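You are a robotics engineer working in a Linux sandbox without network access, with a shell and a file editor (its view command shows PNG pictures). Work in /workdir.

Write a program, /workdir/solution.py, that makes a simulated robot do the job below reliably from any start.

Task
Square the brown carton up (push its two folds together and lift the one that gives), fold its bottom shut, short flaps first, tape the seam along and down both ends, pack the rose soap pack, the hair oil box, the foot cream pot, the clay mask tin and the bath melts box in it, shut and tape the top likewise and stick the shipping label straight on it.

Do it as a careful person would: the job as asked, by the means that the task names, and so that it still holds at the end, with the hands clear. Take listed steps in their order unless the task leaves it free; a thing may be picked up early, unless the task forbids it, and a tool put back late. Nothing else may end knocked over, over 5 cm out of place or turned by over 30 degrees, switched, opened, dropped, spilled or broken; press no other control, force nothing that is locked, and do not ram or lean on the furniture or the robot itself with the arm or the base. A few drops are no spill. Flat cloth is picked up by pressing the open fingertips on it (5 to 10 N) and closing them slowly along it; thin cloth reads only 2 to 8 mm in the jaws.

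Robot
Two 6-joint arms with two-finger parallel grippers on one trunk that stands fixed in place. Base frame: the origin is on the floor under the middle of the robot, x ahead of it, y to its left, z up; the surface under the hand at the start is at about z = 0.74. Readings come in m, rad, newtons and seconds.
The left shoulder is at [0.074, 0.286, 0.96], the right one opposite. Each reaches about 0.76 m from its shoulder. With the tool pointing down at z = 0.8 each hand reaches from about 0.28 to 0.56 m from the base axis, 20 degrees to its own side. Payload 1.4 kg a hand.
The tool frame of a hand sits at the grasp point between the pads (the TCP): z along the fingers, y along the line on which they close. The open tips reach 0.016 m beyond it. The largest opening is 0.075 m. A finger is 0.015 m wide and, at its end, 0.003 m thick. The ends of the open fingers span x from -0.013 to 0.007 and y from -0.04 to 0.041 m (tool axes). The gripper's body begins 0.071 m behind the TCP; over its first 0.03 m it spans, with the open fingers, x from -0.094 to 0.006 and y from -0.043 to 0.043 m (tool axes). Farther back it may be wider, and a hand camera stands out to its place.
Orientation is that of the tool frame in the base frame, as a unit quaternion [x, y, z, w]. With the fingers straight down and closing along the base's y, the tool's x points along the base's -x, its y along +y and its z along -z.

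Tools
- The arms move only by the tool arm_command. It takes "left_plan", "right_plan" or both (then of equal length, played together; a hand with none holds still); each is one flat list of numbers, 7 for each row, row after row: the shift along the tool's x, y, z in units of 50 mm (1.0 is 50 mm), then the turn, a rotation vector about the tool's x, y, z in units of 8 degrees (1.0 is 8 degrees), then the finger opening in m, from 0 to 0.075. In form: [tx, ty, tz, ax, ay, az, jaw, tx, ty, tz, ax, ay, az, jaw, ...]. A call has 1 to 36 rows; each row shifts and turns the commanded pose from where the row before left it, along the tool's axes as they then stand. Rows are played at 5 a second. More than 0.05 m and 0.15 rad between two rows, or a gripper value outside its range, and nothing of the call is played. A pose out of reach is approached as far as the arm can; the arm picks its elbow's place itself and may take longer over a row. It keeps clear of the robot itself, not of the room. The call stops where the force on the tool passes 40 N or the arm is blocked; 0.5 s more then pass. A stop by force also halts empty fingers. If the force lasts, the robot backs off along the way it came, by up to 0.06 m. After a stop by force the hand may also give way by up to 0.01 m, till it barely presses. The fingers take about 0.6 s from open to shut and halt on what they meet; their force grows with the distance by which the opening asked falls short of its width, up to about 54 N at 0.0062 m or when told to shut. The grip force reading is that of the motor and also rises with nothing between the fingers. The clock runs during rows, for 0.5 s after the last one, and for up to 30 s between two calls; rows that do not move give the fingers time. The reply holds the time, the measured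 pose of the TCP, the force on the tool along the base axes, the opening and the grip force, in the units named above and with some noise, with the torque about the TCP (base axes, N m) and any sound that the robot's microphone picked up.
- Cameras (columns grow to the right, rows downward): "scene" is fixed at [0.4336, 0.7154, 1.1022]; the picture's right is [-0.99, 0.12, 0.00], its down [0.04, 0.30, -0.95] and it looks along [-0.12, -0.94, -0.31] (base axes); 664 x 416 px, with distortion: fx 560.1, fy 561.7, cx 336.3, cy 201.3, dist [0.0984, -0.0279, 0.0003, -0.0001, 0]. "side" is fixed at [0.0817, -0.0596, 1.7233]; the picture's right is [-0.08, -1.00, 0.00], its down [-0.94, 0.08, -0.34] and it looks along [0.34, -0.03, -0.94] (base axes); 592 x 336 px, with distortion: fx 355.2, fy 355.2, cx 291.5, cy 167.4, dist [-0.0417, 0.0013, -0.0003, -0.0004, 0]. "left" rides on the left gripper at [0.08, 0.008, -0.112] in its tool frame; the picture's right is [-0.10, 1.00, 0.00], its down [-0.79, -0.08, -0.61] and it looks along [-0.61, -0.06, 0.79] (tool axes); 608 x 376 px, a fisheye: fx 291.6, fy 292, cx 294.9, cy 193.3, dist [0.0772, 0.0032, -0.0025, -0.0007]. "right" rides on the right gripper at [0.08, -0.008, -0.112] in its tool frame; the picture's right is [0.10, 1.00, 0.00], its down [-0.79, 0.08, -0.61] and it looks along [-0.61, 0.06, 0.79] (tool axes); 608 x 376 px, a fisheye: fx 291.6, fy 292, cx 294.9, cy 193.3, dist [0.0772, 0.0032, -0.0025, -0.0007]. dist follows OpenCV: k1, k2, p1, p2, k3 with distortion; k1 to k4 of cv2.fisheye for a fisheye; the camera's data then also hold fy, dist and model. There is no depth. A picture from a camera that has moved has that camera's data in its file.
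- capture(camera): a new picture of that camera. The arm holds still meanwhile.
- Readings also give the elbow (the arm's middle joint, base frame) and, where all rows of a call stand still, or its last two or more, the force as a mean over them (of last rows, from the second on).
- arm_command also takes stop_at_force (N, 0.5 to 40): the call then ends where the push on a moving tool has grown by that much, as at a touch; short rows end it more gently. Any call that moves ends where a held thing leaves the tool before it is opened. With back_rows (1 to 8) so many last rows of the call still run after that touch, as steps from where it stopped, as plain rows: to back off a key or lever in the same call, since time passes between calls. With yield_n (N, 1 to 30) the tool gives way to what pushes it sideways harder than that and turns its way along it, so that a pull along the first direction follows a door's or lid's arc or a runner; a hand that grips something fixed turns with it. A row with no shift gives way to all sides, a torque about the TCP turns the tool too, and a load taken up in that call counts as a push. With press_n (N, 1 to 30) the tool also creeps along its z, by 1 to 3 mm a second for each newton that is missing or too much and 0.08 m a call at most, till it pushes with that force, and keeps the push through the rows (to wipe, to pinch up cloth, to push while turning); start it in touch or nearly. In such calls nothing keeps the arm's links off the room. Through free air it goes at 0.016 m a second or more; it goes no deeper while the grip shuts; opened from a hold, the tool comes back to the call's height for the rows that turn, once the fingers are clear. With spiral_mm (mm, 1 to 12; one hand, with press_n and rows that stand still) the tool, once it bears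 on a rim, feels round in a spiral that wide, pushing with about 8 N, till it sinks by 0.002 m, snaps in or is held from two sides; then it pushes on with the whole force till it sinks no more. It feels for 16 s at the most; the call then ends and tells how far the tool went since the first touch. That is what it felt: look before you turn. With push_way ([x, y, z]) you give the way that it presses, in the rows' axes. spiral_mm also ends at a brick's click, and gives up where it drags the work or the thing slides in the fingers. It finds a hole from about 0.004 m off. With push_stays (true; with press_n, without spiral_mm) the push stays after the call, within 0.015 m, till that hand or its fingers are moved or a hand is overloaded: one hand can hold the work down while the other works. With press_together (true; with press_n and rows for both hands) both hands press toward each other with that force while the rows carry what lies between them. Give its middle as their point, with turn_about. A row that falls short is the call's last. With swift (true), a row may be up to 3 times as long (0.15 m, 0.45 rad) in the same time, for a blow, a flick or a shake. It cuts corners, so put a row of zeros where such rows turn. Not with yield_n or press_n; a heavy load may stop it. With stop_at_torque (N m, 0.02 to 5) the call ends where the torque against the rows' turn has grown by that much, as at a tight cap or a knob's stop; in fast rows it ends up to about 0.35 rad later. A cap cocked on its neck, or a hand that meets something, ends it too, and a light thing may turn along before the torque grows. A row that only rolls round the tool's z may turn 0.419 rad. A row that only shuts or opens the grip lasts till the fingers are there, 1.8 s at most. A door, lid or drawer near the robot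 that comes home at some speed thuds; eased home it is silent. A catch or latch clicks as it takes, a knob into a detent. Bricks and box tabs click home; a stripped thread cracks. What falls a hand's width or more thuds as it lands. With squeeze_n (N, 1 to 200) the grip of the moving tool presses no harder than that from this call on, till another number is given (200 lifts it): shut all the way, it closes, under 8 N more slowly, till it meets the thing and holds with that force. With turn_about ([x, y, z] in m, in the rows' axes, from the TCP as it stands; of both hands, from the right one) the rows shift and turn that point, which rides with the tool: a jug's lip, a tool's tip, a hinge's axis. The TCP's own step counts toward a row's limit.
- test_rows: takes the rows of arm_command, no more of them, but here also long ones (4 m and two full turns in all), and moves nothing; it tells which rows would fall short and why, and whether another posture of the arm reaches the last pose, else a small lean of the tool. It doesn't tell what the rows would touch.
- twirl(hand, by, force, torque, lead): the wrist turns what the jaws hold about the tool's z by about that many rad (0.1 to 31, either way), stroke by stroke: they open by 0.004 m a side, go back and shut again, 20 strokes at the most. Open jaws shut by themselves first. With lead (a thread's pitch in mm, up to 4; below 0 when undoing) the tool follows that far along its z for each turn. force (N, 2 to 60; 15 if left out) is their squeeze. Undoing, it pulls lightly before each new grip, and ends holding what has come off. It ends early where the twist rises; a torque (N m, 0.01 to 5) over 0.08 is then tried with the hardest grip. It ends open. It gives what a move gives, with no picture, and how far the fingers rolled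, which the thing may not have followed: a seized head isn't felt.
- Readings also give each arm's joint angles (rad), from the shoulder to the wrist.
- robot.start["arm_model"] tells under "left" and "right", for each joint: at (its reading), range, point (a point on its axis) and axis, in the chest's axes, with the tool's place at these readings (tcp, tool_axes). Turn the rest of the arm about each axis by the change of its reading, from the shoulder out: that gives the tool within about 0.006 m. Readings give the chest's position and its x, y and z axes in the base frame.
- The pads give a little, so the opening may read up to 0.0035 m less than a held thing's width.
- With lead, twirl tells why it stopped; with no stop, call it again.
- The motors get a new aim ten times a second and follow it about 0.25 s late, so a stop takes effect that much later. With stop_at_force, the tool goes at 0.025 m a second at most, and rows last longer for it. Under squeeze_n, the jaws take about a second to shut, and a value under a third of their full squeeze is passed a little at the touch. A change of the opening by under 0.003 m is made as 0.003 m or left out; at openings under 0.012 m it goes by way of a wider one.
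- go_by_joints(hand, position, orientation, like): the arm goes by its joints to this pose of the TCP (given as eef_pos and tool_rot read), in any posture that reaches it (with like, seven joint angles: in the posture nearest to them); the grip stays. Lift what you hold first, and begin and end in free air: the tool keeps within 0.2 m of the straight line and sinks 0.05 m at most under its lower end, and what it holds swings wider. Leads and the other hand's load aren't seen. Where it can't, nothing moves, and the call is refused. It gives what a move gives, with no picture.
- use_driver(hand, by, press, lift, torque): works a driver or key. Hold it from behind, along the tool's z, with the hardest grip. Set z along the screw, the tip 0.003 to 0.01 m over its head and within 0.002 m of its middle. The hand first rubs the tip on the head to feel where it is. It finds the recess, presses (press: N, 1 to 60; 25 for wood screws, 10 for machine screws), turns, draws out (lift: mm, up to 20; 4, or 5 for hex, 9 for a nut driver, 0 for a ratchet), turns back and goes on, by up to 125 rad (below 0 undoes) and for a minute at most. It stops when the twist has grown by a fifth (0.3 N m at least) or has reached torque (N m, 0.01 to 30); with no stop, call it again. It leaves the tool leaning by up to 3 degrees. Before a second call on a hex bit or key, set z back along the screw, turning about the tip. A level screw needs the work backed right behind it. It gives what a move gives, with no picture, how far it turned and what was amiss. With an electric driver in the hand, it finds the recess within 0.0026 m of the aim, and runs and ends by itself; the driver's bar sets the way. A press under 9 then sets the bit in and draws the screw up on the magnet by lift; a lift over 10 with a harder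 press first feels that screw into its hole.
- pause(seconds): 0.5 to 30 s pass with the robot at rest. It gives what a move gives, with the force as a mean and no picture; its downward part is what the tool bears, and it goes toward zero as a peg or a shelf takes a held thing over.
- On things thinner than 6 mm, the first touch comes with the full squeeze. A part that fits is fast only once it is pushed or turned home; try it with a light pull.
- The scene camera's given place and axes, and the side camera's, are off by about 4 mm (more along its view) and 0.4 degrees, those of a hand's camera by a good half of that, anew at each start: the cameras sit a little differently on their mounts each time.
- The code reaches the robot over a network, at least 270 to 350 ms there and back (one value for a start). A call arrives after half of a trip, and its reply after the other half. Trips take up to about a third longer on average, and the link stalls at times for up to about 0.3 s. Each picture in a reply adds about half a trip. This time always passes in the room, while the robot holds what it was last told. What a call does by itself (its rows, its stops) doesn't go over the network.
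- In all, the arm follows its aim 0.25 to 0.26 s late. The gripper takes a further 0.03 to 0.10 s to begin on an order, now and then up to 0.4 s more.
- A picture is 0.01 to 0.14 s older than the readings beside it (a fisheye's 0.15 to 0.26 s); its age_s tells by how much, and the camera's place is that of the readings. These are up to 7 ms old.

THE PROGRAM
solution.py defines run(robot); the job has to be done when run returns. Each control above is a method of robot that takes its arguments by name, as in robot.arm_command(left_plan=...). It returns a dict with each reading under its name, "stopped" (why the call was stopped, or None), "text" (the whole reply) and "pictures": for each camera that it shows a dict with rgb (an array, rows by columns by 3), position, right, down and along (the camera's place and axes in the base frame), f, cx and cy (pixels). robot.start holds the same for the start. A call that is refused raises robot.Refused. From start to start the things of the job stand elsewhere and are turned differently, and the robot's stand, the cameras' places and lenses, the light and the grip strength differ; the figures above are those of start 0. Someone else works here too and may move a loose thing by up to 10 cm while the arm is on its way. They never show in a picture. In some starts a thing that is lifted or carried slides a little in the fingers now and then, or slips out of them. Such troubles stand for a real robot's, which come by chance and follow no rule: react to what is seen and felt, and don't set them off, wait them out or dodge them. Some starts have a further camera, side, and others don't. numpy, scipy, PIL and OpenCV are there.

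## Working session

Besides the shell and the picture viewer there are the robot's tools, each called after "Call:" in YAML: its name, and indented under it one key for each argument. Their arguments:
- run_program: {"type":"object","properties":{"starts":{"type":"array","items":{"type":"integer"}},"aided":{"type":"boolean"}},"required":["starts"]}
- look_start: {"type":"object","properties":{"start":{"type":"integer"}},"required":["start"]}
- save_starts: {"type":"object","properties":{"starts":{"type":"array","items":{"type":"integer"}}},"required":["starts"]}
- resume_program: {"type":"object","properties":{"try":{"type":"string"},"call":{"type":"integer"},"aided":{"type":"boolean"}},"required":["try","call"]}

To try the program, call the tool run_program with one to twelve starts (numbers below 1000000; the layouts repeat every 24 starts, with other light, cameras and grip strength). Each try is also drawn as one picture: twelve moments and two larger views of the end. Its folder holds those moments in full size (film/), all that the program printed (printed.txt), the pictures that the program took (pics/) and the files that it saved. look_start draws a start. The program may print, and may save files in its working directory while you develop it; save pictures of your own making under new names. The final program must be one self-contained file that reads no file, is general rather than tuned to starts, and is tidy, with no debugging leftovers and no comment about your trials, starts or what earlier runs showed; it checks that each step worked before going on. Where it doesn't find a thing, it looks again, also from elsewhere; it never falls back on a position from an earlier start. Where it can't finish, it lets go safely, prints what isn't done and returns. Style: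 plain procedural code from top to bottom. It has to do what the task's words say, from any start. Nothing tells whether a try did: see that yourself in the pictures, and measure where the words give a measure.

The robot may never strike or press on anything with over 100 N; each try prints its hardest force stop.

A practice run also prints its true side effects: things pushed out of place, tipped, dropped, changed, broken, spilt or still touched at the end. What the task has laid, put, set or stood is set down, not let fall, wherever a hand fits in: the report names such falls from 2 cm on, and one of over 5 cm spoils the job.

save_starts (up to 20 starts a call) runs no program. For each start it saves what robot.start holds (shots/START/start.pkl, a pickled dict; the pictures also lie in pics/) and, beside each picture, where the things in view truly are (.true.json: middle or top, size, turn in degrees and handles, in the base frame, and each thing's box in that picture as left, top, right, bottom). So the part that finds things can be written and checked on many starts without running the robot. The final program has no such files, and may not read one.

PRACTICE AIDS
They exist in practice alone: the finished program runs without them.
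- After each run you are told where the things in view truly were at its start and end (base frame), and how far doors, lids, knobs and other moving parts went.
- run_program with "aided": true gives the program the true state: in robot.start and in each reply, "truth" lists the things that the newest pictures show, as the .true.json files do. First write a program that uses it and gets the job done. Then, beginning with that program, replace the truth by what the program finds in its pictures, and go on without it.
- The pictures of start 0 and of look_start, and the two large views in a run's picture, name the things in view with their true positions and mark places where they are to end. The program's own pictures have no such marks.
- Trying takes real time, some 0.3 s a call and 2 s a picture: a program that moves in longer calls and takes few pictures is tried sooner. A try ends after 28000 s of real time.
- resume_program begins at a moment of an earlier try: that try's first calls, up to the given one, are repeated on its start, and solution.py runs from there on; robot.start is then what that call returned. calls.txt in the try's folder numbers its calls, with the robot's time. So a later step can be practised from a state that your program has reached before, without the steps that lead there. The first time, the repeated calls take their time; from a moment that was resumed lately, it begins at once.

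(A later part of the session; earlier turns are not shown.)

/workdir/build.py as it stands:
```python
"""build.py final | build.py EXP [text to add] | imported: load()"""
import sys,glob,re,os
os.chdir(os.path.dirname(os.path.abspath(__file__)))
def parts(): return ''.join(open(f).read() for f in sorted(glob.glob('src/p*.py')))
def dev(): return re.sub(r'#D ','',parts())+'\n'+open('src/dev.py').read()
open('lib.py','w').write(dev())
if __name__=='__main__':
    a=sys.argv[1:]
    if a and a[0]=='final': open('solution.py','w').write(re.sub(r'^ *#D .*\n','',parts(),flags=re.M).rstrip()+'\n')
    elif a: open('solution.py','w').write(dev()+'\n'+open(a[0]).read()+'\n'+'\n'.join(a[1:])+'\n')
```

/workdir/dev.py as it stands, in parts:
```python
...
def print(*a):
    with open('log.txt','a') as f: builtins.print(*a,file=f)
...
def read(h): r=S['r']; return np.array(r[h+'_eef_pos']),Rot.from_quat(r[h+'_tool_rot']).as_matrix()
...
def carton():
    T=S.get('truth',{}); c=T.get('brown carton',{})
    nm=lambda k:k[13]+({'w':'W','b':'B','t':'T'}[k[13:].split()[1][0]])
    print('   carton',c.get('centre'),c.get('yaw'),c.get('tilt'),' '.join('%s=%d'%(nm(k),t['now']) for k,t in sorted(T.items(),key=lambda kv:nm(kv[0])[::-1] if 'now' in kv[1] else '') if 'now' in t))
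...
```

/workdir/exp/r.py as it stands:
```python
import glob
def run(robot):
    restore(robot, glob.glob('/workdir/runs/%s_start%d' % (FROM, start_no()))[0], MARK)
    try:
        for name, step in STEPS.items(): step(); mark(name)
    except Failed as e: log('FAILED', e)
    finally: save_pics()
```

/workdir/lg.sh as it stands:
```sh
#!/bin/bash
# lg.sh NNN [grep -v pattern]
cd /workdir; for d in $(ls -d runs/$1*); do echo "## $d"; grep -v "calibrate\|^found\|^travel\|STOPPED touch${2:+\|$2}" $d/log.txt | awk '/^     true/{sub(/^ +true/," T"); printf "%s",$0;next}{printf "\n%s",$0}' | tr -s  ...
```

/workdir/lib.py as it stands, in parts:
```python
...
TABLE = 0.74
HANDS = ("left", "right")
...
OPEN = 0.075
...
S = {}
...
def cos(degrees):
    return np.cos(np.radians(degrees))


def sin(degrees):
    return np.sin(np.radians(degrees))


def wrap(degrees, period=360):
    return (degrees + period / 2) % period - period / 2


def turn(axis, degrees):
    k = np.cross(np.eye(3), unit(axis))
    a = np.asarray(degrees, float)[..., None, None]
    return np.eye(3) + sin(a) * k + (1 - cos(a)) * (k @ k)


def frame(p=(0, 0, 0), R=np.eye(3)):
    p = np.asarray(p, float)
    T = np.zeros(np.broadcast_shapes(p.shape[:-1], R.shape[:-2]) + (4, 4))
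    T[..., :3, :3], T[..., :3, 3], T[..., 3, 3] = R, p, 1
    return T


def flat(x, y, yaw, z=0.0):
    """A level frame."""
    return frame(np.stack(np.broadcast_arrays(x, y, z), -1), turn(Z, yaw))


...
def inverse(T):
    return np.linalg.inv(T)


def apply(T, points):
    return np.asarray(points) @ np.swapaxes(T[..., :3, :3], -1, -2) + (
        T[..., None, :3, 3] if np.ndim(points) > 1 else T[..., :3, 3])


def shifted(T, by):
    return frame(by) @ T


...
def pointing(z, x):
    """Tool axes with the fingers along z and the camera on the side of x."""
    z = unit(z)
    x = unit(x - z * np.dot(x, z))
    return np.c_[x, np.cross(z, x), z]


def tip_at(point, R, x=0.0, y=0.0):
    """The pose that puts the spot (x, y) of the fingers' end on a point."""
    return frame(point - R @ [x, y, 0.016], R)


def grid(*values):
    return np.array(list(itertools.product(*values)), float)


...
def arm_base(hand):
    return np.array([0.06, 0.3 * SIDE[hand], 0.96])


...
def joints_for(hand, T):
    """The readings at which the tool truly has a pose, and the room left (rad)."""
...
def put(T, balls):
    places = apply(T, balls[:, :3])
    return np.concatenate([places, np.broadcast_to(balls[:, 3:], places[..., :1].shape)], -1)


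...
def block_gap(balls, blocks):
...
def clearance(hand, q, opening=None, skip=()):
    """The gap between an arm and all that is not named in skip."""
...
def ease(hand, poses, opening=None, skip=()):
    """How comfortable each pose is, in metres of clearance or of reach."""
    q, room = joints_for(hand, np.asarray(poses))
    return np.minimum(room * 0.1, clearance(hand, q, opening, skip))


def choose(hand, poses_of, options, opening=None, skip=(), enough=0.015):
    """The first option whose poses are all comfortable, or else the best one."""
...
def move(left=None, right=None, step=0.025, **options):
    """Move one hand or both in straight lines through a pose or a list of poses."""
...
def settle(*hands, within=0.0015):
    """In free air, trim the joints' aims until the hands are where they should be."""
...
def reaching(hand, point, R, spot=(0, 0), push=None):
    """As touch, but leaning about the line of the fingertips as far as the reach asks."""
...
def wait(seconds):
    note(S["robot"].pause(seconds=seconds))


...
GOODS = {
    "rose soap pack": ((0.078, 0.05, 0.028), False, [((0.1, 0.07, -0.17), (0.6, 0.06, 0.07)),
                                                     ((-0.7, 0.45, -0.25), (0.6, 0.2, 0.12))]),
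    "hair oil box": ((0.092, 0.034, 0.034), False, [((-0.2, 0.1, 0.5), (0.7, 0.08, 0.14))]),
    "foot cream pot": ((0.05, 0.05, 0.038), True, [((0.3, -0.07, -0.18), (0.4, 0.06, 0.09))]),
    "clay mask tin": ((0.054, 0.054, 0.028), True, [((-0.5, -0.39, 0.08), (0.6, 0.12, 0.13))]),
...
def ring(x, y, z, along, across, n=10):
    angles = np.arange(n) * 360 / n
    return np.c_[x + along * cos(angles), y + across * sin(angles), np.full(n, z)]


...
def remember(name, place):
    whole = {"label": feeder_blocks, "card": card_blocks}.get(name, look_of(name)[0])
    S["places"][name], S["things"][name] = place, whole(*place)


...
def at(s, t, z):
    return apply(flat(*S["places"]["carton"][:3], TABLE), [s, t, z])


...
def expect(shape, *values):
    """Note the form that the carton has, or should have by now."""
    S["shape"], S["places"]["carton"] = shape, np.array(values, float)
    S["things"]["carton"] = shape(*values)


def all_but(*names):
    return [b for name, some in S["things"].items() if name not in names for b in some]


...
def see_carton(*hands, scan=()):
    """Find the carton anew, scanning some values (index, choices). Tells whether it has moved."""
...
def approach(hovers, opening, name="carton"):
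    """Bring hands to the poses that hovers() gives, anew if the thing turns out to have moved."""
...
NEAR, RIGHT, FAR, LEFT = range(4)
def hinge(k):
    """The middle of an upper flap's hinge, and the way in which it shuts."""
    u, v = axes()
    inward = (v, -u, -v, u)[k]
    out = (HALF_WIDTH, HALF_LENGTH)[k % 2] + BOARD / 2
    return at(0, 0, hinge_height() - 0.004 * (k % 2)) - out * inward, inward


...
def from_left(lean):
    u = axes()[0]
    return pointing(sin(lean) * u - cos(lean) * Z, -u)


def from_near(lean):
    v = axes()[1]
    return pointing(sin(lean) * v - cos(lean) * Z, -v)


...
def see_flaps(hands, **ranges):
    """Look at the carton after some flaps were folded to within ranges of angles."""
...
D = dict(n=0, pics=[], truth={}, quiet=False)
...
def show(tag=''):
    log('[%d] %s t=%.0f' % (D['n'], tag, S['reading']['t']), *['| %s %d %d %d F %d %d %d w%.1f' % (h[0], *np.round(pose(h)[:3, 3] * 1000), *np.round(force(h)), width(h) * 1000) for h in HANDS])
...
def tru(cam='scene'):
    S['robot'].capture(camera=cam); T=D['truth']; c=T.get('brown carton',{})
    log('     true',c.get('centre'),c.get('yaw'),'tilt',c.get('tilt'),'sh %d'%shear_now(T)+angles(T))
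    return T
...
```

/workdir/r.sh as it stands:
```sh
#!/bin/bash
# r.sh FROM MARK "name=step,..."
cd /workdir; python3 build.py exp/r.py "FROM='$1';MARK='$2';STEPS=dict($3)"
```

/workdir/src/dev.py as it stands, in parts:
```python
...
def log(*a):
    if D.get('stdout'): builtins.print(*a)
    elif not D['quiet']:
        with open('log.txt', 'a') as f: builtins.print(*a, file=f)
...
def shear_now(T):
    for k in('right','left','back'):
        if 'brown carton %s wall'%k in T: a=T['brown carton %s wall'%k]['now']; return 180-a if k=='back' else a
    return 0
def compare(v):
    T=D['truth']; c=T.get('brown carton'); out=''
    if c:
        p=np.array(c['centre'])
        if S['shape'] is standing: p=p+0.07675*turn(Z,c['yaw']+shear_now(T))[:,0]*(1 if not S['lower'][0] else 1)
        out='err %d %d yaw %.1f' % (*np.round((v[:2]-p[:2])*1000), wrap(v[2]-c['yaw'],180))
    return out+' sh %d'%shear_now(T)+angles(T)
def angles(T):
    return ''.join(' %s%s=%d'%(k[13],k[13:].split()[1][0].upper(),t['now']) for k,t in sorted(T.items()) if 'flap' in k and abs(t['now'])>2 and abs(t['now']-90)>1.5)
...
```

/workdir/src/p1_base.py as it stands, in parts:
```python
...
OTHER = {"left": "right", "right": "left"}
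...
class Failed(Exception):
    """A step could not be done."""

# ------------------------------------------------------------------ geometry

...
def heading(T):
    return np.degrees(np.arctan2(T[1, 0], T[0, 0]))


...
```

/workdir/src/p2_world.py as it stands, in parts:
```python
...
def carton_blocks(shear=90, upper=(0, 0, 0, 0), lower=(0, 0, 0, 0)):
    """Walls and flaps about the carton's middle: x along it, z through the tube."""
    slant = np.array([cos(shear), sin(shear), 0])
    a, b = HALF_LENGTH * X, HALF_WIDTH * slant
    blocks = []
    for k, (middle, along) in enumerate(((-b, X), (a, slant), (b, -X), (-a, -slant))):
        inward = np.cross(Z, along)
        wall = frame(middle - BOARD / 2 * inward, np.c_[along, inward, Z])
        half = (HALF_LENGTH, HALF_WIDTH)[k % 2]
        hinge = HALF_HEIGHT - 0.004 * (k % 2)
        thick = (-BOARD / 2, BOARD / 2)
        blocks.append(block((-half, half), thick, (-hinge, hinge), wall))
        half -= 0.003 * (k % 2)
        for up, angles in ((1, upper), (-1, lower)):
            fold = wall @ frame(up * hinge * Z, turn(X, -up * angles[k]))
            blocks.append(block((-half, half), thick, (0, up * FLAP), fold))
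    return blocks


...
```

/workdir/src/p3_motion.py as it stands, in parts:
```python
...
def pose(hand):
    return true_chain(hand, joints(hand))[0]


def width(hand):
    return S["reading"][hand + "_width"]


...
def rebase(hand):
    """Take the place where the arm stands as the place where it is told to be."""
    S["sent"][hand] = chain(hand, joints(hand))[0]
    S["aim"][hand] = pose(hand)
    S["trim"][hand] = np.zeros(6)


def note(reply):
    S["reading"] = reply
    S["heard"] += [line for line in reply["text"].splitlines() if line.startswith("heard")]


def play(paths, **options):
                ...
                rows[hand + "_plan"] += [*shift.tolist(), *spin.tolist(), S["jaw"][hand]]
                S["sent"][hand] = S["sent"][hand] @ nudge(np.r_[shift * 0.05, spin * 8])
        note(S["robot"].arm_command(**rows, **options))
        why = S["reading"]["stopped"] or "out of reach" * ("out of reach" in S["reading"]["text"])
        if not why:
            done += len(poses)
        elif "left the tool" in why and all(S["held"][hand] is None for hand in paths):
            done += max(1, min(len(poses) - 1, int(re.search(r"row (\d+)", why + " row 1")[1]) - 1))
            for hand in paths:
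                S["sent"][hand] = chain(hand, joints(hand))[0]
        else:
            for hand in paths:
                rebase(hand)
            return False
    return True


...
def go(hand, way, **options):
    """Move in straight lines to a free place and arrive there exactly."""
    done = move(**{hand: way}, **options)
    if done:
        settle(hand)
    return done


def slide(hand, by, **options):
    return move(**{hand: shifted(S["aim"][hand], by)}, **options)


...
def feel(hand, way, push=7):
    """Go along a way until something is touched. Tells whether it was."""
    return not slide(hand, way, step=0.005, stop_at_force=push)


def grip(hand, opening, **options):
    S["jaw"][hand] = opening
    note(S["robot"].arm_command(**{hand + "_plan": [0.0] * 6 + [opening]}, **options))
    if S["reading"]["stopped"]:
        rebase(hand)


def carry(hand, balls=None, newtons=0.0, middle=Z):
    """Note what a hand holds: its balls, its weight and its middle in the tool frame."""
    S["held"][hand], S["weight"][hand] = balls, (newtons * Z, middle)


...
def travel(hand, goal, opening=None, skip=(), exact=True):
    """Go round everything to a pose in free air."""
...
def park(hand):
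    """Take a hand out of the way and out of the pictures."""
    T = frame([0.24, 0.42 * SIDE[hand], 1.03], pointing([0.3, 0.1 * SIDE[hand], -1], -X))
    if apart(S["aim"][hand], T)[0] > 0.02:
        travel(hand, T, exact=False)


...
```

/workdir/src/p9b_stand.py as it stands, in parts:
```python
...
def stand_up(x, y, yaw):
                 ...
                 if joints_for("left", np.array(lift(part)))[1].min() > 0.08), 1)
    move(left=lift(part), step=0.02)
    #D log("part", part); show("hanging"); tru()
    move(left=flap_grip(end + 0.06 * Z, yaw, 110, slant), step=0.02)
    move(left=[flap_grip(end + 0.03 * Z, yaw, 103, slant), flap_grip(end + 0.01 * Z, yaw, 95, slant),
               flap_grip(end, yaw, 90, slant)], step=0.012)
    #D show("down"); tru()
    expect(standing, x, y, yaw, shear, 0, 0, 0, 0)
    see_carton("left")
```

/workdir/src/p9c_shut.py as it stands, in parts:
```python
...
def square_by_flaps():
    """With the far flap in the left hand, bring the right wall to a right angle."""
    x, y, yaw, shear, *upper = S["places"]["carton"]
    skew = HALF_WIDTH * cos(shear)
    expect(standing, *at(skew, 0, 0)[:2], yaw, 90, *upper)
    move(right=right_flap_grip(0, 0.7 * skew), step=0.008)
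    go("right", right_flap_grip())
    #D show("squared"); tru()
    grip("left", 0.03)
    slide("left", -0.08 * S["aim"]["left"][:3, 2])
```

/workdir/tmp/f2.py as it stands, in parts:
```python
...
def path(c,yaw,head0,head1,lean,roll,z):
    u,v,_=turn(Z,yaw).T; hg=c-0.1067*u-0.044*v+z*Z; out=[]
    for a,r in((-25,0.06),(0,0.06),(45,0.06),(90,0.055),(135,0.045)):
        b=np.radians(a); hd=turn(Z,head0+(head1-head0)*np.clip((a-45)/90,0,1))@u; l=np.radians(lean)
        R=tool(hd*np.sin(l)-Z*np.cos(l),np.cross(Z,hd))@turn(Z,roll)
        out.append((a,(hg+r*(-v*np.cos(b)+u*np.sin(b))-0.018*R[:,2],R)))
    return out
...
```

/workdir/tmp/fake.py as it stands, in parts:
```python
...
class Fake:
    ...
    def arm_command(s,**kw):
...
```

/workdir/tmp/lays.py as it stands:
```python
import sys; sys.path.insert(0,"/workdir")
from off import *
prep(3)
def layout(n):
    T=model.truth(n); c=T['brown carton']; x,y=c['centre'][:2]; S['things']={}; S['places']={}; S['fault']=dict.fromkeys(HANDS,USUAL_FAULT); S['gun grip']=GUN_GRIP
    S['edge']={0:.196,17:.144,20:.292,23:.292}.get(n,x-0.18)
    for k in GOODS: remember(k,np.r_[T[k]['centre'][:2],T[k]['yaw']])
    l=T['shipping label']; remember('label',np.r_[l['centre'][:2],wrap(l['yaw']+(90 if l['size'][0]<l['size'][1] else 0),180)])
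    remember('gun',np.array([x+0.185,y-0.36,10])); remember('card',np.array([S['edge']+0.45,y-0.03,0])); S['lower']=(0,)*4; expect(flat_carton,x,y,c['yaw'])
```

Call:
resume_program:
  try: "069_start6"
  call: 329
  aided: true

```text
start 6: the program ran to its end; ended at 667 s after 42 calls; force stops 1, the hardest at 40 N; side effects: order carton front top is still touched; picture: runs/070_start6/film.png
truly, at the start (base frame, m): brown carton middle [0.525, -0.155, 0.742], turned -90.0 degrees; rose soap pack middle [0.443, 0.167, 0.754], turned 77.0 degrees; brown carton inside top [0.483, -0.155, 0.818], turned -90.0 degrees; hair oil box middle [0.535, 0.183, 0.757], turned 78.0 degrees; foot cream pot middle [0.4, -0.02, 0.759], turned -7.0 degrees; clay mask tin middle [0.543, 0.063, 0.754], turned 20.0 degrees; bath melts box middle [0.421, 0.079, 0.758], turned 4.0 degrees; shipping label middle [0.64, 0.115, 0.815], turned -90.0 degrees; purple face cloth middle [0.452, 0.385, 0.768], its own corners [[0.475, 0.497, 0.743], [0.511, 0.38, 0.745], [0.418, 0.271, 0.743], [0.516, 0.402, 0.786]], 21% lying open; brown carton left bottom flap middle [0.443, -0.125, 0.748], turned to 0.0 degrees (shut 90.0, open 0.0); brown carton front bottom flap middle [0.439, -0.155, 0.742], turned to 0.0 degrees (shut 90.0, open 0.0); brown carton back bottom flap middle [0.439, -0.305, 0.751], turned to 0.0 degrees (shut 90.0, open 0.0); brown carton left wall middle [0.525, -0.125, 0.748], turned to 2.0 degrees (shut 90.0, open 0.0); brown carton right bottom flap middle [0.443, -0.335, 0.744], turned to -0.0 degrees (shut 90.0, open 0.0); brown carton back wall middle [0.525, -0.305, 0.751], turned to 178.0 degrees (shut 90.0, open 0.0); brown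 carton left top flap middle [0.607, -0.125, 0.748], turned to 0.0 degrees (shut 90.0, open 0.0)
truly, at the end (base frame, m): brown carton middle [0.489, -0.132, 0.793], turned -55.0 degrees; rose soap pack middle [0.443, 0.167, 0.754], turned 77.0 degrees; brown carton inside top [0.424, -0.176, 0.753], turned -55.0 degrees; hair oil box middle [0.535, 0.183, 0.757], turned 78.0 degrees; foot cream pot middle [0.399, -0.015, 0.759], turned -7.0 degrees; clay mask tin middle [0.543, 0.063, 0.754], turned 20.0 degrees; bath melts box middle [0.421, 0.079, 0.758], turned 4.0 degrees; shipping label middle [0.64, 0.115, 0.815], turned -90.0 degrees; brown carton front top flap middle [0.493, -0.133, 0.879], turned to -2.2 degrees (shut 90.0, open 0.0); brown carton left top flap middle [0.37, -0.094, 0.88], turned to 1.3 degrees (shut 90.0, open 0.0); brown carton left wall middle [0.366, -0.092, 0.798], turned to 87.4 degrees (shut 90.0, open 0.0); brown carton front bottom flap middle [0.456, -0.154, 0.746], turned to 90.1 degrees (shut 90.0, open 0.0); brown carton back top flap middle [0.372, -0.226, 0.882], turned to 3.0 degrees (shut 90.0, open 0.0); brown carton right top flap middle [0.492, -0.267, 0.874], turned to 0.1 degrees (shut 90.0, open 0.0); brown carton left bottom flap middle [0.388, -0.122, 0.752], turned to 89.8 degrees (shut 90.0, open 0.0); brown carton back wall middle [0.367, -0.226, 0.796], turned to 92.6 degrees (shut 90.0, open 0.0)
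truly, parts that move: brown carton left bottom flap turns from 90 (shut) to 0 (open) degrees: 0 at the start, 0 to 90 on the way, 89.8 at the end; brown carton front bottom flap turns from 90 (shut) to 0 (open) degrees: 0 at the start, 0 to 90.3 on the way, 90.1 at the end; brown carton back bottom flap turns from 90 (shut) to 0 (open) degrees: 0 at the start, 0 to 90.3 on the way, 90.2 at the end; brown carton left wall turns from 90 (shut) to 0 (open) degrees: 2 at the start, 2 to 87.4 on the way, 87.4 at the end; brown carton right bottom flap turns from 90 (shut) to 0 (open) degrees: -0 at the start, -0 to 90 on the way, 89.9 at the end; brown carton back wall turns from 90 (shut) to 0 (open) degrees: 178 at the start, 92.6 to 178 on the way, 92.6 at the end; brown carton left top flap turns from 90 (shut) to 0 (open) degrees: 0 at the start, 0 to 2.5 on the way, 1.3 at the end; brown carton right wall turns from 90 (shut) to 0 (open) degrees: 87.4 at the start, 87.4 to 87.4 on the way, 87.4 at the end
```

```bash
cd /workdir; N=70 ./lg.sh 070
```

```text
## runs/070_start6

 seen [ 0.446 -0.18 -58.783 89.181 85.366 89.6 87.85 84.736] 0.79 err 0 -1 yaw -0.8 sh 87
[339] clamped t=616 | l 364 -85 871 F -6 11 0 w49.6 | r 485 -292 875 F 10 -11 0 w0.0 T [0.379, -0.22, 0.864] -56.0 tilt 90 sh 87
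[341] 45 t=620 | l 385 -75 939 F -8 9 0 w49.6 | r 506 -283 931 F 1 -7 -1 w0.0 T [0.443, -0.187, 0.971] -59.0 tilt 170 sh 87
 UNREACHABLE right [ -8. 54. 47. 88. 44. -30.] -0.00
[343] 90 t=624 | l 402 -59 873 F -9 11 3 w49.6 | r 519 -269 878 F 0 -7 0 w0.0 T [0.456, -0.172, 0.916] -59.0 tilt 170 sh 87
[345] down t=627 | l 400 -60 848 F -1 2 2 w49.6 | r 521 -272 850 F 5 -2 1 w0.0 T [0.462, -0.168, 0.899] -58.0 tilt 178 sh 87
 seen [ 0.464 -0.173 -57.308 92.03 ] 0.74 err 5 -6 yaw -0.3 sh 87 bT=3
== tipped at call 351 t=630
choose left <lambda> [35] ease 0.031
 seen [ 0.462 -0.172 -56.976 91.427] 0.70 err 3 -5 yaw 0.0 sh 87 bT=3
 [360] STOPPED stopped in row 4 (left hand): the held thing left the tool; the commanded pose is now the measured o
[362] pinch t=657 | l 357 -187 930 F 0 0 1 w3.5 | r 239 -411 1031 F 0 0 1 w0.0 T [0.454, -0.164, 0.901] -56.0 tilt 170 sh 87 bT=3 fT=-12
part 0
[364] hanging t=661 | l 447 -119 967 F -4 4 -2 w3.0 | r 239 -411 1031 F 0 0 1 w0.0 T [0.431, -0.164, 0.87] -56.0 tilt 71 sh 87 bT=3 fT=-2
[367] down t=665 | l 475 -102 897 F 4 -4 1 w3.0 | r 239 -411 1031 F 0 1 -1 w0.0 T [0.488, -0.132, 0.793] -55.0 tilt 89 sh 87 bT=3 fT=-2
 seen [ 0.436 -0.18 -56.451 91.63 1.227 -1.601 -0.163 -3.063] 0.63 err -118 -89 yaw -1.5 sh 87 bT=3 fT=-2
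== stand at call 371 t=665
```

```bash
cd /workdir; cat > tmp/t2.py <<'E'
import sys; sys.path.insert(0,"/workdir/tmp")
from lays import *
for n in range(24):
    layout(n); P=S['places']
    print('%2d c %.2f %.2f'%(n,*P['carton'][:2]),*['|%s %.2f %5.2f %4d (%2d %2d)'%(k.split()[1][:3] if k!='label' else 'lab',*P[k][:2],wrap(P[k][2],180),*[100*np.linalg.norm(P[k][:2]-arm_base(h)[:2]) for h in HANDS]) for k in [*GOODS,'label']])
E
python3 tmp/t2.py | sed 's/0\./\./g'
```

```text
 0 c .35 -.18 |soa .28  .17   75 (25 51) |oil .35  .13   81 (33 51) |cre .27 -.01  -65 (37 35) |mas .46 -.01   36 (50 49) |mel .57 -.18   17 (69 52) |lab .46  .18    3 (41 62)
 1 c .47 -.18 |soa .41  .12  -18 (39 54) |oil .56  .18  -88 (51 69) |cre .39  .01   24 (44 45) |mas .55  .03   32 (55 58) |mel .73 -.14   58 (79 68) |lab .66  .09  -11 (63 71)
 2 c .42 -.21 |soa .38  .09  -70 (38 50) |oil .39 -.03  -77 (46 42) |cre .46 -.05  -75 (53 47) |mas .58 -.05  -87 (62 57) |mel .66 -.17   85 (76 61) |lab .49  .10   29 (47 58)
 3 c .38 -.10 |soa .26  .20   66 (21 54) |oil .39  .24   61 (33 63) |cre .35  .14   87 (32 52) |mas .45  .06   37 (46 52) |mel .54  .04  -46 (54 59) |lab .52  .18   12 (47 66)
 4 c .42 -.26 |soa .32  .07  -18 (34 45) |oil .45  .06  -84 (45 53) |cre .31 -.04   71 (41 36) |mas .44 -.10   64 (55 42) |mel .68 -.05   22 (70 66) |lab .54  .01    0 (55 57)
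 5 c .47 -.20 |soa .35  .13   13 (34 51) |oil .49  .07  -35 (48 57) |cre .34  .03   -3 (38 43) |mas .43 -.02   19 (49 46) |mel .54 -.06  -39 (59 53) |lab .59  .07    0 (57 64)
 6 c .53 -.15 |soa .44  .17   77 (40 60) |oil .54  .18   78 (48 67) |cre .40 -.02   -7 (46 44) |mas .54  .06   20 (53 60) |mel .42  .08    4 (42 52) |lab .64  .12    0 (60 71)
 7 c .43 -.19 |soa .34  .16   76 (30 53) |oil .48  .01  -63 (51 52) |cre .37 -.03   60 (44 41) |mas .29 -.04    4 (41 34) |mel .62  .05  -34 (61 66) |lab .43  .18    7 (38 60)
 8 c .47 -.11 |soa .32  .18   20 (28 54) |oil .42  .21   73 (37 62) |cre .33  .07   12 (34 45) |mas .46  .08  -76 (46 55) |mel .71  .14  -64 (67 78) |lab .51  .23    4 (45 69)
 9 c .47 -.15 |soa .38  .20  -70 (33 59) |oil .63  .01  -27 (64 65) |cre .36  .05  -60 (38 45) |mas .47  .04   75 (48 52) |mel .54  .00    1 (56 56) |lab .59  .12    0 (56 67)
10 c .42 -.15 |soa .35  .18  -73 (30 56) |oil .41  .14   86 (38 56) |cre .29  .05  -21 (34 41) |mas .44  .02   55 (47 49) |mel .59 -.12  -72 (67 56) |lab .54  .12    0 (51 63)
11 c .44 -.17 |soa .30  .18  -88 (26 53) |oil .33  .09   12 (33 47) |cre .35  .01   67 (40 42) |mas .44  .12  -42 (41 56) |mel .58 -.04  -62 (61 57) |lab .58  .14   14 (54 67)
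12 c .42 -.18 |soa .33  .14  -88 (31 51) |oil .47  .09   -8 (45 56) |cre .32  .01   18 (38 40) |mas .49  .01   70 (51 52) |mel .63 -.06   70 (67 61) |lab .58  .13   -2 (54 67)
13 c .33 -.26 |soa .24  .09   51 (27 43) |oil .36  .10   87 (36 50) |cre .40 -.11  -26 (53 39) |mas .24 -.00   39 (35 34) |mel .58 -.06    4 (63 57) |lab .44  .01    0 (47 49)
14 c .38 -.18 |soa .29  .12   -6 (29 47) |oil .40  .20  -89 (35 59) |cre .47 -.03  -86 (52 49) |mas .32  .02   70 (38 40) |mel .57 -.05   82 (61 56) |lab .51  .14    9 (47 63)
15 c .33 -.15 |soa .23  .15  -87 (21 48) |oil .34  .20   20 (29 56) |cre .20  .03   89 (30 35) |mas .28  .05   20 (33 40) |mel .50 -.14  -28 (61 46) |lab .44  .12    0 (42 56)
16 c .45 -.11 |soa .33  .24  -40 (27 60) |oil .44  .25   68 (38 66) |cre .36  .05   83 (38 46) |mas .49  .05    3 (49 54) |mel .66 -.03  -49 (68 66) |lab .54  .17    5 (50 67)
17 c .31 -.26 |soa .30 -.03  -73 (40 36) |oil .37  .09  -26 (37 49) |cre .22  .03   -4 (31 36) |mas .37 -.12    1 (51 35) |mel .50 -.19   -1 (65 45) |lab .46 -.05  -16 (53 47)
18 c .42 -.26 |soa .30  .07   37 (32 44) |oil .41  .06  -14 (42 50) |cre .29 -.08   67 (44 32) |mas .42 -.02   21 (48 45) |mel .61 -.16  -15 (72 57) |lab .54  .01    0 (55 57)
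19 c .46 -.26 |soa .35  .01   39 (41 42) |oil .56  .04  -84 (56 60) |cre .35 -.09  -73 (48 36) |mas .55 -.09  -69 (62 53) |mel .66 -.23   86 (80 60) |lab .66 -.01    4 (67 66)
20 c .46 -.14 |soa .45  .07  -65 (45 53) |oil .44  .17   12 (40 60) |cre .34  .15   61 (31 52) |mas .41  .25   81 (35 65) |mel .60  .05   72 (59 64) |lab .57  .21    2 (51 71)
21 c .42 -.06 |soa .28  .24   89 (22 58) |oil .37  .32    2 (31 69) |cre .38  .22  -64 (32 61) |mas .38  .12  -88 (36 52) |mel .61  .04   18 (60 64) |lab .54  .21    0 (48 70)
22 c .43 -.28 |soa .39  .01  -89 (43 45) |oil .48  .06  -90 (48 55) |cre .34 -.07  -80 (46 36) |mas .51 -.08  -90 (59 50) |mel .60 -.12   44 (68 57) |lab .55  .03    0 (55 58)
23 c .52 -.24 |soa .39  .01  -18 (43 45) |oil .52  .07   54 (50 58) |cre .37 -.11  -56 (51 36) |mas .51 -.05  -23 (57 51) |mel .65 -.11  -78 (71 61) |lab .62  .03    9 (62 65)
```

```bash
cd /workdir; cat > src/p9f_pack.py <<'E'
# ---------------------------------------------------------------------- packing

SLOTS = {"rose soap pack": (0.052, 0.034), "hair oil box": (-0.046, 0.04),
         "foot cream pot": (0.062, -0.034), "clay mask tin": (0, -0.034),
         "bath melts box": (-0.062, -0.034)}
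FLOOR = TABLE + 0.009


def spreader(k, angle, reach=0.055):
    """Shut fingers on the inner face of a short flap."""
    hand, R = ("left", from_left(24)) if k == LEFT else ("right", from_near(8))
    middle, inward = hinge(k)
    normal = cos(angle) * inward - sin(angle) * Z
    point = middle + reach * (sin(angle) * inward + cos(angle) * Z) + 0.003 * normal
    return reaching(hand, point, R, (0.007 * (k == LEFT), 0), 4 * min(angle / 15, 0, 1) / max(1, -angle / 15) * normal)


def spread_short_flaps():
    """Bend the short flaps outward, to make room for a hand in the carton."""
    approach(lambda: {"left": spreader(LEFT, 8, 0.12), "right": spreader(RIGHT, 8, 0.12)}, 0.0)
    move(spreader(LEFT, 15), spreader(RIGHT, 15))
    settle(*HANDS)
    move(*[[spreader(k, angle) for angle in range(0, -76, -15)] for k in (LEFT, RIGHT)], step=0.012)
    #D show("spread"); tru()
    wait(5)
    move(*[[spreader(k, -45), spreader(k, -15, 0.07), spreader(k, -10, 0.13)] for k in (LEFT, RIGHT)])
    see_flaps(HANDS, left=(-62, -14), right=(-62, -14))


def hold_of(name, spin, lean, short=0.0):
    """The hand on a good, in the good's frame: turned about it, leaning, and short of its middle."""
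    height = GOODS[name][0][2]
    low = max(0.3 * height, 0.008 + 0.008 * abs(sin(lean)))
    tip = np.array([(0.62 * height - low) * np.tan(np.radians(lean)) - short, 0, low])
    return flat(0, 0, spin) @ tip_at(tip, pointing(sin(lean) * X - cos(lean) * Z, -X))


def spins_of(name):
    (length, _, _), is_round, _ = GOODS[name]
    return range(0, 360, 20 if is_round else 90 if length < 0.06 else 180)


def span_of(name, hold):
    """How wide a good is between the jaws."""
    (length, across, _), is_round, _ = GOODS[name]
    return length if is_round else np.abs(hold[:2, 1]) @ [length, across]


def good_balls(name, hold):
    (length, across, height), is_round, _ = GOODS[name]
    x, y = (length - height) / 2, (across - height) / 2
    middles = ring(0, 0, height / 2, x, y, 6) if is_round else grid([-x, 0, x], [-y, y], [height / 2])
    return put(inverse(hold), np.c_[middles, np.full(6, height / 2)])


def hover(T, rise=0.06):
    return shifted(T, rise * Z - 0.3 * rise * T[..., :3, 2])


def taking_ease(hand, name, places, holds):
    """How comfortably a hand takes a good from each place (x, y, yaw) with each hold."""
    poses = flat(*np.transpose(places), TABLE)[:, None] @ np.array(holds)
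    poses = np.stack([poses, hover(poses)], -3)
    q, room = joints_for(hand, poses)
    score = 0.2 * room.min(-1)
    some = score > -0.01
    if some.any():
        opening = min(OPEN, span_of(name, holds[0]) + 0.022)
        gaps = clearance(hand, q[some], opening, (name, "table", "arm")).min(-1)
        cameras = apply(poses[some][:, 0], [0.085, 0, -0.119])[:, 2] - 0.022 - TABLE
        score[some] = np.min([score[some], gaps, cameras], 0)
    return score


def slot_frame(name, lean, tilt, flip):
    """Where a good is to stand, with its x toward the nearer end of the carton."""
    s, t = SLOTS[name]
    T = flat(*at(s, t, 0)[:2], S["places"]["carton"][2], FLOOR + 0.025 * sin(tilt))
    return T @ frame(R=turn(X, tilt * np.sign(t)) @ turn(Z, 180 * ((s < 0) != flip)))


def choose_slot(name):
    """The lean, the tilt and the side of the camera with which the right hand fits in best."""
    def inside(*how):
        T = slot_frame(name, *how) @ hold_of(name, 0, how[0])
        return [shifted(T, rise * Z) for rise in (0.005, 0.04, 0.08, 0.12)]

    usual = 330 * abs(SLOTS[name][0])
    options = sorted(grid(range(-10, 36, 4), [5, 8], [0, 1]),
                     key=lambda how: abs(how[0] - usual) + how[1] + 10 * how[2])
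    walls, S["things"]["carton"] = S["things"]["carton"], S["things"]["carton"][1::3] + S["things"]["carton"][::3]
    how, score = choose("right", inside, options, GOODS[name][0][1] + 0.008, ("arm", "table", *GOODS), 0.01)
    S["things"]["carton"] = walls
    return how


def packing_holds(name, lean):
    spins = spins_of(name) if GOODS[name][1] else (0, 180)
    return [hold_of(name, spin, lean + more) for more in (0, 7, -7) for spin in spins]


def any_holds(name):
    """All holds on a good, the better ones first."""
    skews = (0,) if GOODS[name][1] else (0, 12, -12)
    return [hold_of(name, spin + skew, lean, short)
            for short in ((0,) if GOODS[name][1] else (0, 0.22 * GOODS[name][0][0] - 0.001))
            for skew in skews for lean in (15, 0, 30, 40, 47) for spin in spins_of(name)]


def plan_shift(name, suits):
    """A hand, a hold and a free place to which it can bring a good, rated by suits(places)."""
    x, y, _ = S["places"][name]
    spots = grid(np.arange(S["edge"] + 0.06, 0.56, 0.025), np.arange(-0.3, 0.21, 0.025))
    radius = np.hypot(*GOODS[name][0][:2]) / 2
    balls = np.c_[spots, np.full(len(spots), TABLE + 0.03), np.full(len(spots), radius)]
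    spots = spots[block_gap(balls[:, None], all_but(name)) > 0.015]
    places = np.array([(*spot, yaw) for spot in spots for yaw in range(0, 360, 30)])
    rating = np.minimum(suits(places), 0.015)
    places, rating = places[rating > rating.max() - 0.006], rating[rating > rating.max() - 0.006]
    holds, best = any_holds(name), (-1.0, None)
    for hand in HANDS:
        taking = np.minimum(taking_ease(hand, name, [S["places"][name]], holds)[0], 0.015)
        taking -= 0.004 * np.arange(len(holds)) / len(holds)
        for k in np.argsort(-taking)[:8]:
            if taking[k] > best[0]:
                score = np.minimum(taking_ease(hand, name, places, [holds[k]])[:, 0], rating)
                score = np.minimum(score, taking[k]) - 0.005 * np.hypot(*(places[:, :2] - [x, y]).T)
                if score.max() > best[0]:
                    best = score.max(), (hand, holds[k], places[score.argmax()])
    return best


E
python3 build.py; cat > tmp/t3.py <<'E'
import sys; sys.path.insert(0,"/workdir/tmp")
from lays import *
D['stdout']=0; D['quiet']=1
S['weight']={}; S['held']=dict.fromkeys(HANDS)
layout(3); S['lower']=(90,)*4
for fl in(-25,-35,-45):
  for w in[(0.41,-0.18,-58),(0.45,-0.18,-54),(0.40,-0.29,-58)]:
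    expect(standing,*w,90,0,fl,0,fl); S['things']={'carton':S['things']['carton']}; r=[]
    for k in GOODS:
        how=choose_slot(k); T=slot_frame(k,*how)@hold_of(k,0,how[0]); P=[shifted(T,z*Z) for z in(0.005,0.04,0.08,0.12)]
        S['things']={'carton':S['things']['carton'][1::3]+S['things']['carton'][::3]}
        r.append('%s %d'%(np.array(how).astype(int),1000*ease('right',P,GOODS[k][0][1]+0.008,('arm','table')).min())); expect(standing,*w,90,0,fl,0,fl)
    print(fl,w,*r)
for n in range(24):
    layout(n); r=[]
    for k in GOODS:
        H=any_holds(k); e=[taking_ease(h,k,[S['places'][k]],H)[0] for h in HANDS]
        r.append('%s %3d %3d'%(k.split()[1][:3],*[max(-99,1000*x.max()) for x in e]))
    print(n,*r)
E
python3 tmp/t3.py
```

```text
-25 (0.41, -0.18, -58) [22  8  0] -2 [18  8  0] 0 [26  8  0] -3 [10  8  0] -5 [26  8  0] -1
-25 (0.45, -0.18, -54) [22  8  0] -2 [18  8  0] 0 [26  8  0] -3 [10  8  0] -5 [26  8  0] -1
-25 (0.4, -0.29, -58) [22  8  0] -2 [18  8  0] 0 [26  8  0] -3 [10  8  0] -5 [26  8  0] -1
-35 (0.41, -0.18, -58) [18  8  0] -2 [18  8  0] 0 [22  8  0] -4 [10  8  0] -5 [26  8  0] -1
-35 (0.45, -0.18, -54) [18  8  0] -2 [18  8  0] 0 [22  8  0] -4 [10  8  0] -5 [26  8  0] -1
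-35 (0.4, -0.29, -58) [18  8  0] -2 [18  8  0] 0 [26  8  0] -3 [10  8  0] -5 [26  8  0] -1
-45 (0.41, -0.18, -58) [18  8  0] -2 [14  8  0] -1 [22  8  0] -2 [10  8  0] -5 [22  8  0] 0
-45 (0.45, -0.18, -54) [18  8  0] -2 [14  8  0] -1 [22  8  0] -3 [10  8  0] -5 [22  8  0] 0
-45 (0.4, -0.29, -58) [18  8  0] -2 [14  8  0] -1 [22  8  0] -2 [10  8  0] -5 [22  8  0] 0
0 soa  18  22 oil  14  21 cre  32  32 mas  32  32 mel -29  32
1 soa  32  32 oil  32 -58 cre  32  32 mas  28  32 mel -99 -38
2 soa  13   1 oil  27  19 cre  20  21 mas  19  32 mel -99  30
3 soa  32  31 oil  27  23 cre  32  32 mas  20  20 mel  23  23
4 soa  32  32 oil  21  -8 cre  32  32 mas  18  32 mel -63 -14
5 soa  28  22 oil  20   6 cre  32  32 mas  32  32 mel  10  21
6 soa  25  22 oil  20  11 cre  31  32 mas  26  23 mel  32  32
7 soa   0   7 oil  27  32 cre  32  32 mas  26  29 mel   2  14
8 soa  32  26 oil   3   3 cre  32  32 mas  32  32 mel   6 -99
9 soa  32  13 oil -13 -20 cre  32  32 mas  26  26 mel  14  14
10 soa  27   3 oil   6  12 cre  32  32 mas  32  32 mel   0  32
11 soa  32  32 oil  17  17 cre  32  32 mas  32  32 mel  14  32
12 soa  32  32 oil  32  31 cre  32  32 mas  28  32 mel   4  28
13 soa  32  27 oil  32   7 cre  12  30 mas  28  25 mel  -5   5
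14 soa  25  32 oil  32   6 cre  20  25 mas  32  32 mel  21  32
15 soa  14  12 oil  20  20 cre  -1  -2 mas  24  24 mel  30  32
16 soa  32 -35 oil  32  10 cre  32  32 mas  25  32 mel   8  11
17 soa  31  32 oil  32  32 cre  12  17 mas  12  23 mel   0  17
18 soa  32  30 oil  32  32 cre  32  32 mas  28  23 mel -69  32
19 soa  32  32 oil  32  -7 cre  32  32 mas  22  30 mel -99  32
20 soa  32  32 oil  19  19 cre  32  32 mas  32   7 mel  32  13
21 soa  25  28 oil  32 -99 cre  28  22 mas  32  32 mel  31  30
22 soa  28  25 oil   3 -10 cre  32  32 mas   5  19 mel   0  22
23 soa  32  32 oil  18  18 cre  32  32 mas  22  32 mel -99  24
```

```bash
cd /workdir; python3 - <<'E'
def sub(p,a,b):
    s=open(p).read(); assert a in s,(p,a); open(p,'w').write(s.replace(a,b))
p='src/p9f_pack.py'
sub(p,'''SLOTS = {"rose soap pack": (0.052, 0.034), "hair oil box": (-0.046, 0.04),
         "foot cream pot": (0.062, -0.034), "clay mask tin": (0, -0.034),
         "bath melts box": (-0.062, -0.034)}''','''SLOTS = {"rose soap pack": (0.053, 0.031), "hair oil box": (-0.046, 0.038),
         "foot cream pot": (-0.065, -0.03), "clay mask tin": (-0.004, -0.028),
         "bath melts box": (0.061, -0.033)}''')
sub(p,'''4 * min(angle / 15, 0, 1) / max(1, -angle / 15) * normal)''','''-4 * (angle < 0) * normal)''')
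sub(p,'grid(range(-10, 36, 4), [5, 8], [0, 1])','grid(range(-10, 36, 4), [11, 15], [0, 1])')
sub(p,'''    walls, S["things"]["carton"] = S["things"]["carton"], S["things"]["carton"][1::3] + S["things"]["carton"][::3]
    how, score = choose("right", inside, options, GOODS[name][0][1] + 0.008, ("arm", "table", *GOODS), 0.01)
    S["things"]["carton"] = walls
    return how
''','''    skip = ("arm", "table", *GOODS)
    return choose("right", inside, options, GOODS[name][0][1] + 0.004, skip, 0.005)[0]
''')
sub('src/p2_world.py','''        for up, angles in ((1, upper), (-1, lower)):
            fold = wall @ frame(up * hinge * Z, turn(X, -up * angles[k]))''','''        for up, angles in ((1, upper), (-1, lower)):
            fold = wall @ frame(up * hinge * Z, turn(X, -up * angles[k]))''')
sub('src/p1_base.py','''# ------------------------------------------------------------------ geometry''','''class Slipped(Failed):
    """What a hand held has left it."""


# ------------------------------------------------------------------ geometry''')
sub('src/p3_motion.py','''            for hand in paths:
                rebase(hand)
            return False
''','''            for hand in paths:
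                rebase(hand)
            if "left the tool" in why:
                raise Slipped("a thing has slipped from the fingers")
            return False
''')
sub('src/p3_motion.py','''def grip(hand, opening, **options):
    S["jaw"][hand] = opening
    note(S["robot"].arm_command(**{hand + "_plan": [0.0] * 6 + [opening]}, **options))''','''def grip(hand, opening, squeeze=200):
    S["jaw"][hand] = opening
    note(S["robot"].arm_command(**{hand + "_plan": [0.0] * 6 + [opening]}, squeeze_n=squeeze))''')
s=open(p).read().rstrip()+'''


def take_good(hand, name, holds):
    """Pick a good up with the best of some holds, and tell which."""
    chosen = []

    def hovers():
        score = np.minimum(taking_ease(hand, name, [S["places"][name]], holds)[0], 0.012)
        chosen[:] = [holds[np.argmax(score - 0.004 * np.arange(len(holds)) / len(holds))]]
        return {hand: hover(flat(*S["places"][name], TABLE) @ chosen[0], 0.07)}

    for _ in range(3):
        approach(hovers, OPEN, name)
        hovers()
        hold = chosen[0]
        T = flat(*S["places"][name], TABLE) @ hold
        S["jaw"][hand] = min(OPEN, span_of(name, hold) + 0.024)
        go(hand, hover(T, 0.04))
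        go(hand, T, step=0.015)
        grip(hand, 0.0, 25)
        #D show("took " + name)
        if min(abs(width(hand) + 0.001 - size) for size in GOODS[name][0][:2]) < 0.006:
            del S["things"][name]
            carry(hand, good_balls(name, hold), 0.8)
            move(**{hand: hover(T, 0.07)})
            return hold
        grip(hand, OPEN)
        move(**{hand: hover(T, 0.07)})
    raise Failed("the %s cannot be gripped" % name)


def set_down(hand, T, wider):
    """Lower what is held till it stands, near a pose, and open the fingers by some more."""
    go(hand, shifted(T, 0.012 * Z), step=0.015)
    for _ in range(2):
        if pose(hand)[2, 3] > T[2, 3] + 0.003:
            feel(hand, (T[2, 3] - 0.008 - pose(hand)[2, 3]) * Z, 8)
    #D show("set"); log("   off", 1000 * (pose(hand) - T)[:3, 3])
    carry(hand)
    grip(hand, min(OPEN, width(hand) + wider))


def shift_good(name, hand, hold, place):
    take_good(hand, name, [hold])
    T = flat(*place, TABLE) @ hold
    travel(hand, hover(T, 0.06), exact=False)
    set_down(hand, T, 0.02)
    remember(name, place)
    move(**{hand: hover(T, 0.07)})


def packing_ease(name, places, lean):
    return taking_ease("right", name, places, packing_holds(name, lean)).max(1)


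def pack_good(name):
    lean, tilt, flip = choose_slot(name)
    for _ in range(2):
        if packing_ease(name, [S["places"][name]], lean)[0] > 0.007:
            break
        score, how = plan_shift(name, lambda places: packing_ease(name, places, lean))
        #D log("shift", name, "%.3f" % score, how and (how[0], how[2]))
        if score < -0.005:
            raise Failed("the %s is out of reach" % name)
        park(OTHER[how[0]])
        shift_good(name, *how)
    park("left")
    hold = take_good("right", name, packing_holds(name, lean))
    spin = heading(hold @ frame(R=turn(Z, 90)))

    def inside(rise=0.0):
        T = slot_frame(name, lean, tilt, flip) @ flat(0, 0, -90 - spin + 180) @ hold
        return shifted(T, rise * Z)

    travel("right", inside(0.19), exact=False)
    see_carton("right")
    go("right", inside(0.18))
    go("right", inside(0.055))
    #D show("inside")
    set_down("right", inside(), 0.008)
    move(right=[shifted(inside(), -0.035 * inside()[:3, 2]), inside(0.07), inside(0.18)])
    #D tru("right"); log("     good", good_truth(name))


'''
s=s.replace('''    spin = heading(hold @ frame(R=turn(Z, 90)))
''','''    spin = heading(hold @ frame(R=turn(Z, 90))) - 90
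''').replace('flat(0, 0, -90 - spin + 180)','flat(0, 0, -spin)')
open(p,'w').write(s)
sub('src/p9b_stand.py','''    see_carton("left")
''','''    see_carton("left")


def let_flap_go():
    grip("left", 0.03)
    slide("left", -0.08 * S["aim"]["left"][:3, 2])
''')
sub('src/p9c_shut.py','''    grip("left", 0.03)
    slide("left", -0.08 * S["aim"]["left"][:3, 2])
''','''    let_flap_go()
''')
sub('src/dev.py',"p=p+0.07675*turn(Z,c['yaw']+shear_now(T))[:,0]*(1 if not S['lower'][0] else 1)","p=p+(0.07675*turn(Z,c['yaw']+shear_now(T))[:,0] if not S['lower'][0] else -0.07675*turn(Z,v[2]+180-shear_now(T))[:,0])")
open('src/dev.py','a').write('''def good_truth(name):
    t=D['truth'].get(name)
    return t and (np.round(1000*apply(inverse(flat(*S['places']['carton'][:3],TABLE)),t['centre'])),round(wrap(t['yaw']-S['places']['carton'][2],180)),t.get('tilt'))
''')
sub('tmp/lays.py',"np.array([S['edge']+0.45,y-0.03,0])","np.array([max(S['edge']+0.45,T['bath melts box']['centre'][0]+0.07),y-0.03,0])")
E
python3 build.py; cat > tmp/t3.py <<'E'
import sys; sys.path.insert(0,"/workdir/tmp")
from lays import *
D['stdout']=1
S['weight']={}; S['held']=dict.fromkeys(HANDS)
layout(3); S['lower']=(90,)*4
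print([round(heading(hold_of('clay mask tin',a,20)@frame(R=turn(Z,90)))-90) for a in(0,40,180)])
for fl in(-25,-40):
    expect(standing,0.41,-0.18,-58,90,0,fl,0,fl); S['things']={'carton':S['things']['carton']}
    for k in GOODS: choose_slot(k)
E
python3 tmp/t3.py
```

```text
[0, 40, -180]
choose right inside [26. 11.  0.] ease 0.006
choose right inside [22. 11.  0.] ease 0.006
choose right inside [34. 11.  0.] ease 0.006
choose right inside [ 2. 11.  0.] ease 0.007
choose right inside [30. 11.  0.] ease 0.006
choose right inside [22. 11.  0.] ease 0.006
choose right inside [22. 11.  0.] ease 0.007
choose right inside [30. 11.  0.] ease 0.007
choose right inside [ 2. 11.  0.] ease 0.007
choose right inside [26. 11.  0.] ease 0.005
```

```bash
cd /workdir; python3 - <<'E'
def sub(p,a,b):
    s=open(p).read(); assert a in s,(p,a); open(p,'w').write(s.replace(a,b))
p='src/p9f_pack.py'
sub(p,'''    hold = take_good("right", name, packing_holds(name, lean))
    spin = heading(hold @ frame(R=turn(Z, 90))) - 90

    def inside(rise=0.0):
        T = slot_frame(name, lean, tilt, flip) @ flat(0, 0, -spin) @ hold
        return shifted(T, rise * Z)
''','''    take_good("right", name, packing_holds(name, lean))

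    def inside(rise=0.0):
        return shifted(slot_frame(name, lean, tilt, flip) @ hold_of(name, 0, lean), rise * Z)
''')
sub(p,'usual = 330 *','usual = 400 *')
E
./r.sh 070 stand "spread=lambda:(let_flap_go(),spread_short_flaps()),soap=lambda:pack_good('rose soap pack'),oil=lambda:pack_good('hair oil box')"
```

```text
(no output)
```

Call:
resume_program:
  try: "070_start6"
  call: 371
  aided: true

```text
start 6: the program ran to its end; ended at 854 s after 114 calls; force stops 1, the hardest at 47 N; side effects: none; picture: runs/071_start6/film.png
truly, at the start (base frame, m): brown carton middle [0.525, -0.155, 0.742], turned -90.0 degrees; rose soap pack middle [0.443, 0.167, 0.754], turned 77.0 degrees; brown carton inside top [0.483, -0.155, 0.818], turned -90.0 degrees; hair oil box middle [0.535, 0.183, 0.757], turned 78.0 degrees; foot cream pot middle [0.4, -0.02, 0.759], turned -7.0 degrees; clay mask tin middle [0.543, 0.063, 0.754], turned 20.0 degrees; bath melts box middle [0.421, 0.079, 0.758], turned 4.0 degrees; shipping label middle [0.64, 0.115, 0.815], turned -90.0 degrees; purple face cloth middle [0.452, 0.385, 0.768], its own corners [[0.475, 0.497, 0.743], [0.511, 0.38, 0.745], [0.418, 0.271, 0.743], [0.516, 0.402, 0.786]], 21% lying open; brown carton left bottom flap middle [0.443, -0.125, 0.748], turned to 0.0 degrees (shut 90.0, open 0.0); brown carton front bottom flap middle [0.439, -0.155, 0.742], turned to 0.0 degrees (shut 90.0, open 0.0); brown carton back bottom flap middle [0.439, -0.305, 0.751], turned to 0.0 degrees (shut 90.0, open 0.0); brown carton left wall middle [0.525, -0.125, 0.748], turned to 2.0 degrees (shut 90.0, open 0.0); brown carton right bottom flap middle [0.443, -0.335, 0.744], turned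 to -0.0 degrees (shut 90.0, open 0.0); brown carton back wall middle [0.525, -0.305, 0.751], turned to 178.0 degrees (shut 90.0, open 0.0); brown carton left top flap middle [0.607, -0.125, 0.748], turned to 0.0 degrees (shut 90.0, open 0.0)
truly, at the end (base frame, m): brown carton middle [0.495, -0.141, 0.79], turned -56.0 degrees; rose soap pack middle [0.485, -0.215, 0.761], turned -56.0 degrees; brown carton inside top [0.431, -0.184, 0.748], turned -56.0 degrees; hair oil box middle [0.438, -0.129, 0.764], turned 123.0 degrees; foot cream pot middle [0.399, -0.015, 0.759], turned -7.0 degrees; clay mask tin middle [0.543, 0.063, 0.754], turned 20.0 degrees; bath melts box middle [0.421, 0.079, 0.758], turned 4.0 degrees; shipping label middle [0.64, 0.115, 0.815], turned -90.0 degrees; brown carton front top flap middle [0.496, -0.14, 0.876], turned to -1.5 degrees (shut 90.0, open 0.0); brown carton left top flap middle [0.356, -0.076, 0.86], turned to -47.3 degrees (shut 90.0, open 0.0); brown carton back top flap middle [0.373, -0.231, 0.876], turned to 3.0 degrees (shut 90.0, open 0.0); brown carton left wall middle [0.373, -0.098, 0.79], turned to 87.4 degrees (shut 90.0, open 0.0); brown carton right top flap middle [0.508, -0.295, 0.863], turned to -41.1 degrees (shut 90.0, open 0.0); brown carton back wall middle [0.371, -0.232, 0.79], turned to 92.6 degrees (shut 90.0, open 0.0); brown carton left bottom flap middle [0.396, -0.129, 0.745], turned to 89.8 degrees (shut 90.0, open 0.0); brown carton front bottom flap middle [0.463, -0.162, 0.742], turned to 90.1 degrees (shut 90.0, open 0.0)
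truly, parts that move: brown carton left bottom flap turns from 90 (shut) to 0 (open) degrees: 0 at the start, 0 to 90 on the way, 89.8 at the end; brown carton front bottom flap turns from 90 (shut) to 0 (open) degrees: 0 at the start, 0 to 90.3 on the way, 90.1 at the end; brown carton back bottom flap turns from 90 (shut) to 0 (open) degrees: 0 at the start, 0 to 90.3 on the way, 90 at the end; brown carton left wall turns from 90 (shut) to 0 (open) degrees: 2 at the start, 2 to 87.4 on the way, 87.4 at the end; brown carton right bottom flap turns from 90 (shut) to 0 (open) degrees: -0 at the start, -0 to 90 on the way, 89.8 at the end; brown carton back wall turns from 90 (shut) to 0 (open) degrees: 178 at the start, 92.6 to 178 on the way, 92.6 at the end; brown carton left top flap turns from 90 (shut) to 0 (open) degrees: 0 at the start, -82.4 to 2.5 on the way, -47.3 at the end; brown carton right wall turns from 90 (shut) to 0 (open) degrees: 87.4 at the start, 87.4 to 87.4 on the way, 87.4 at the end
```

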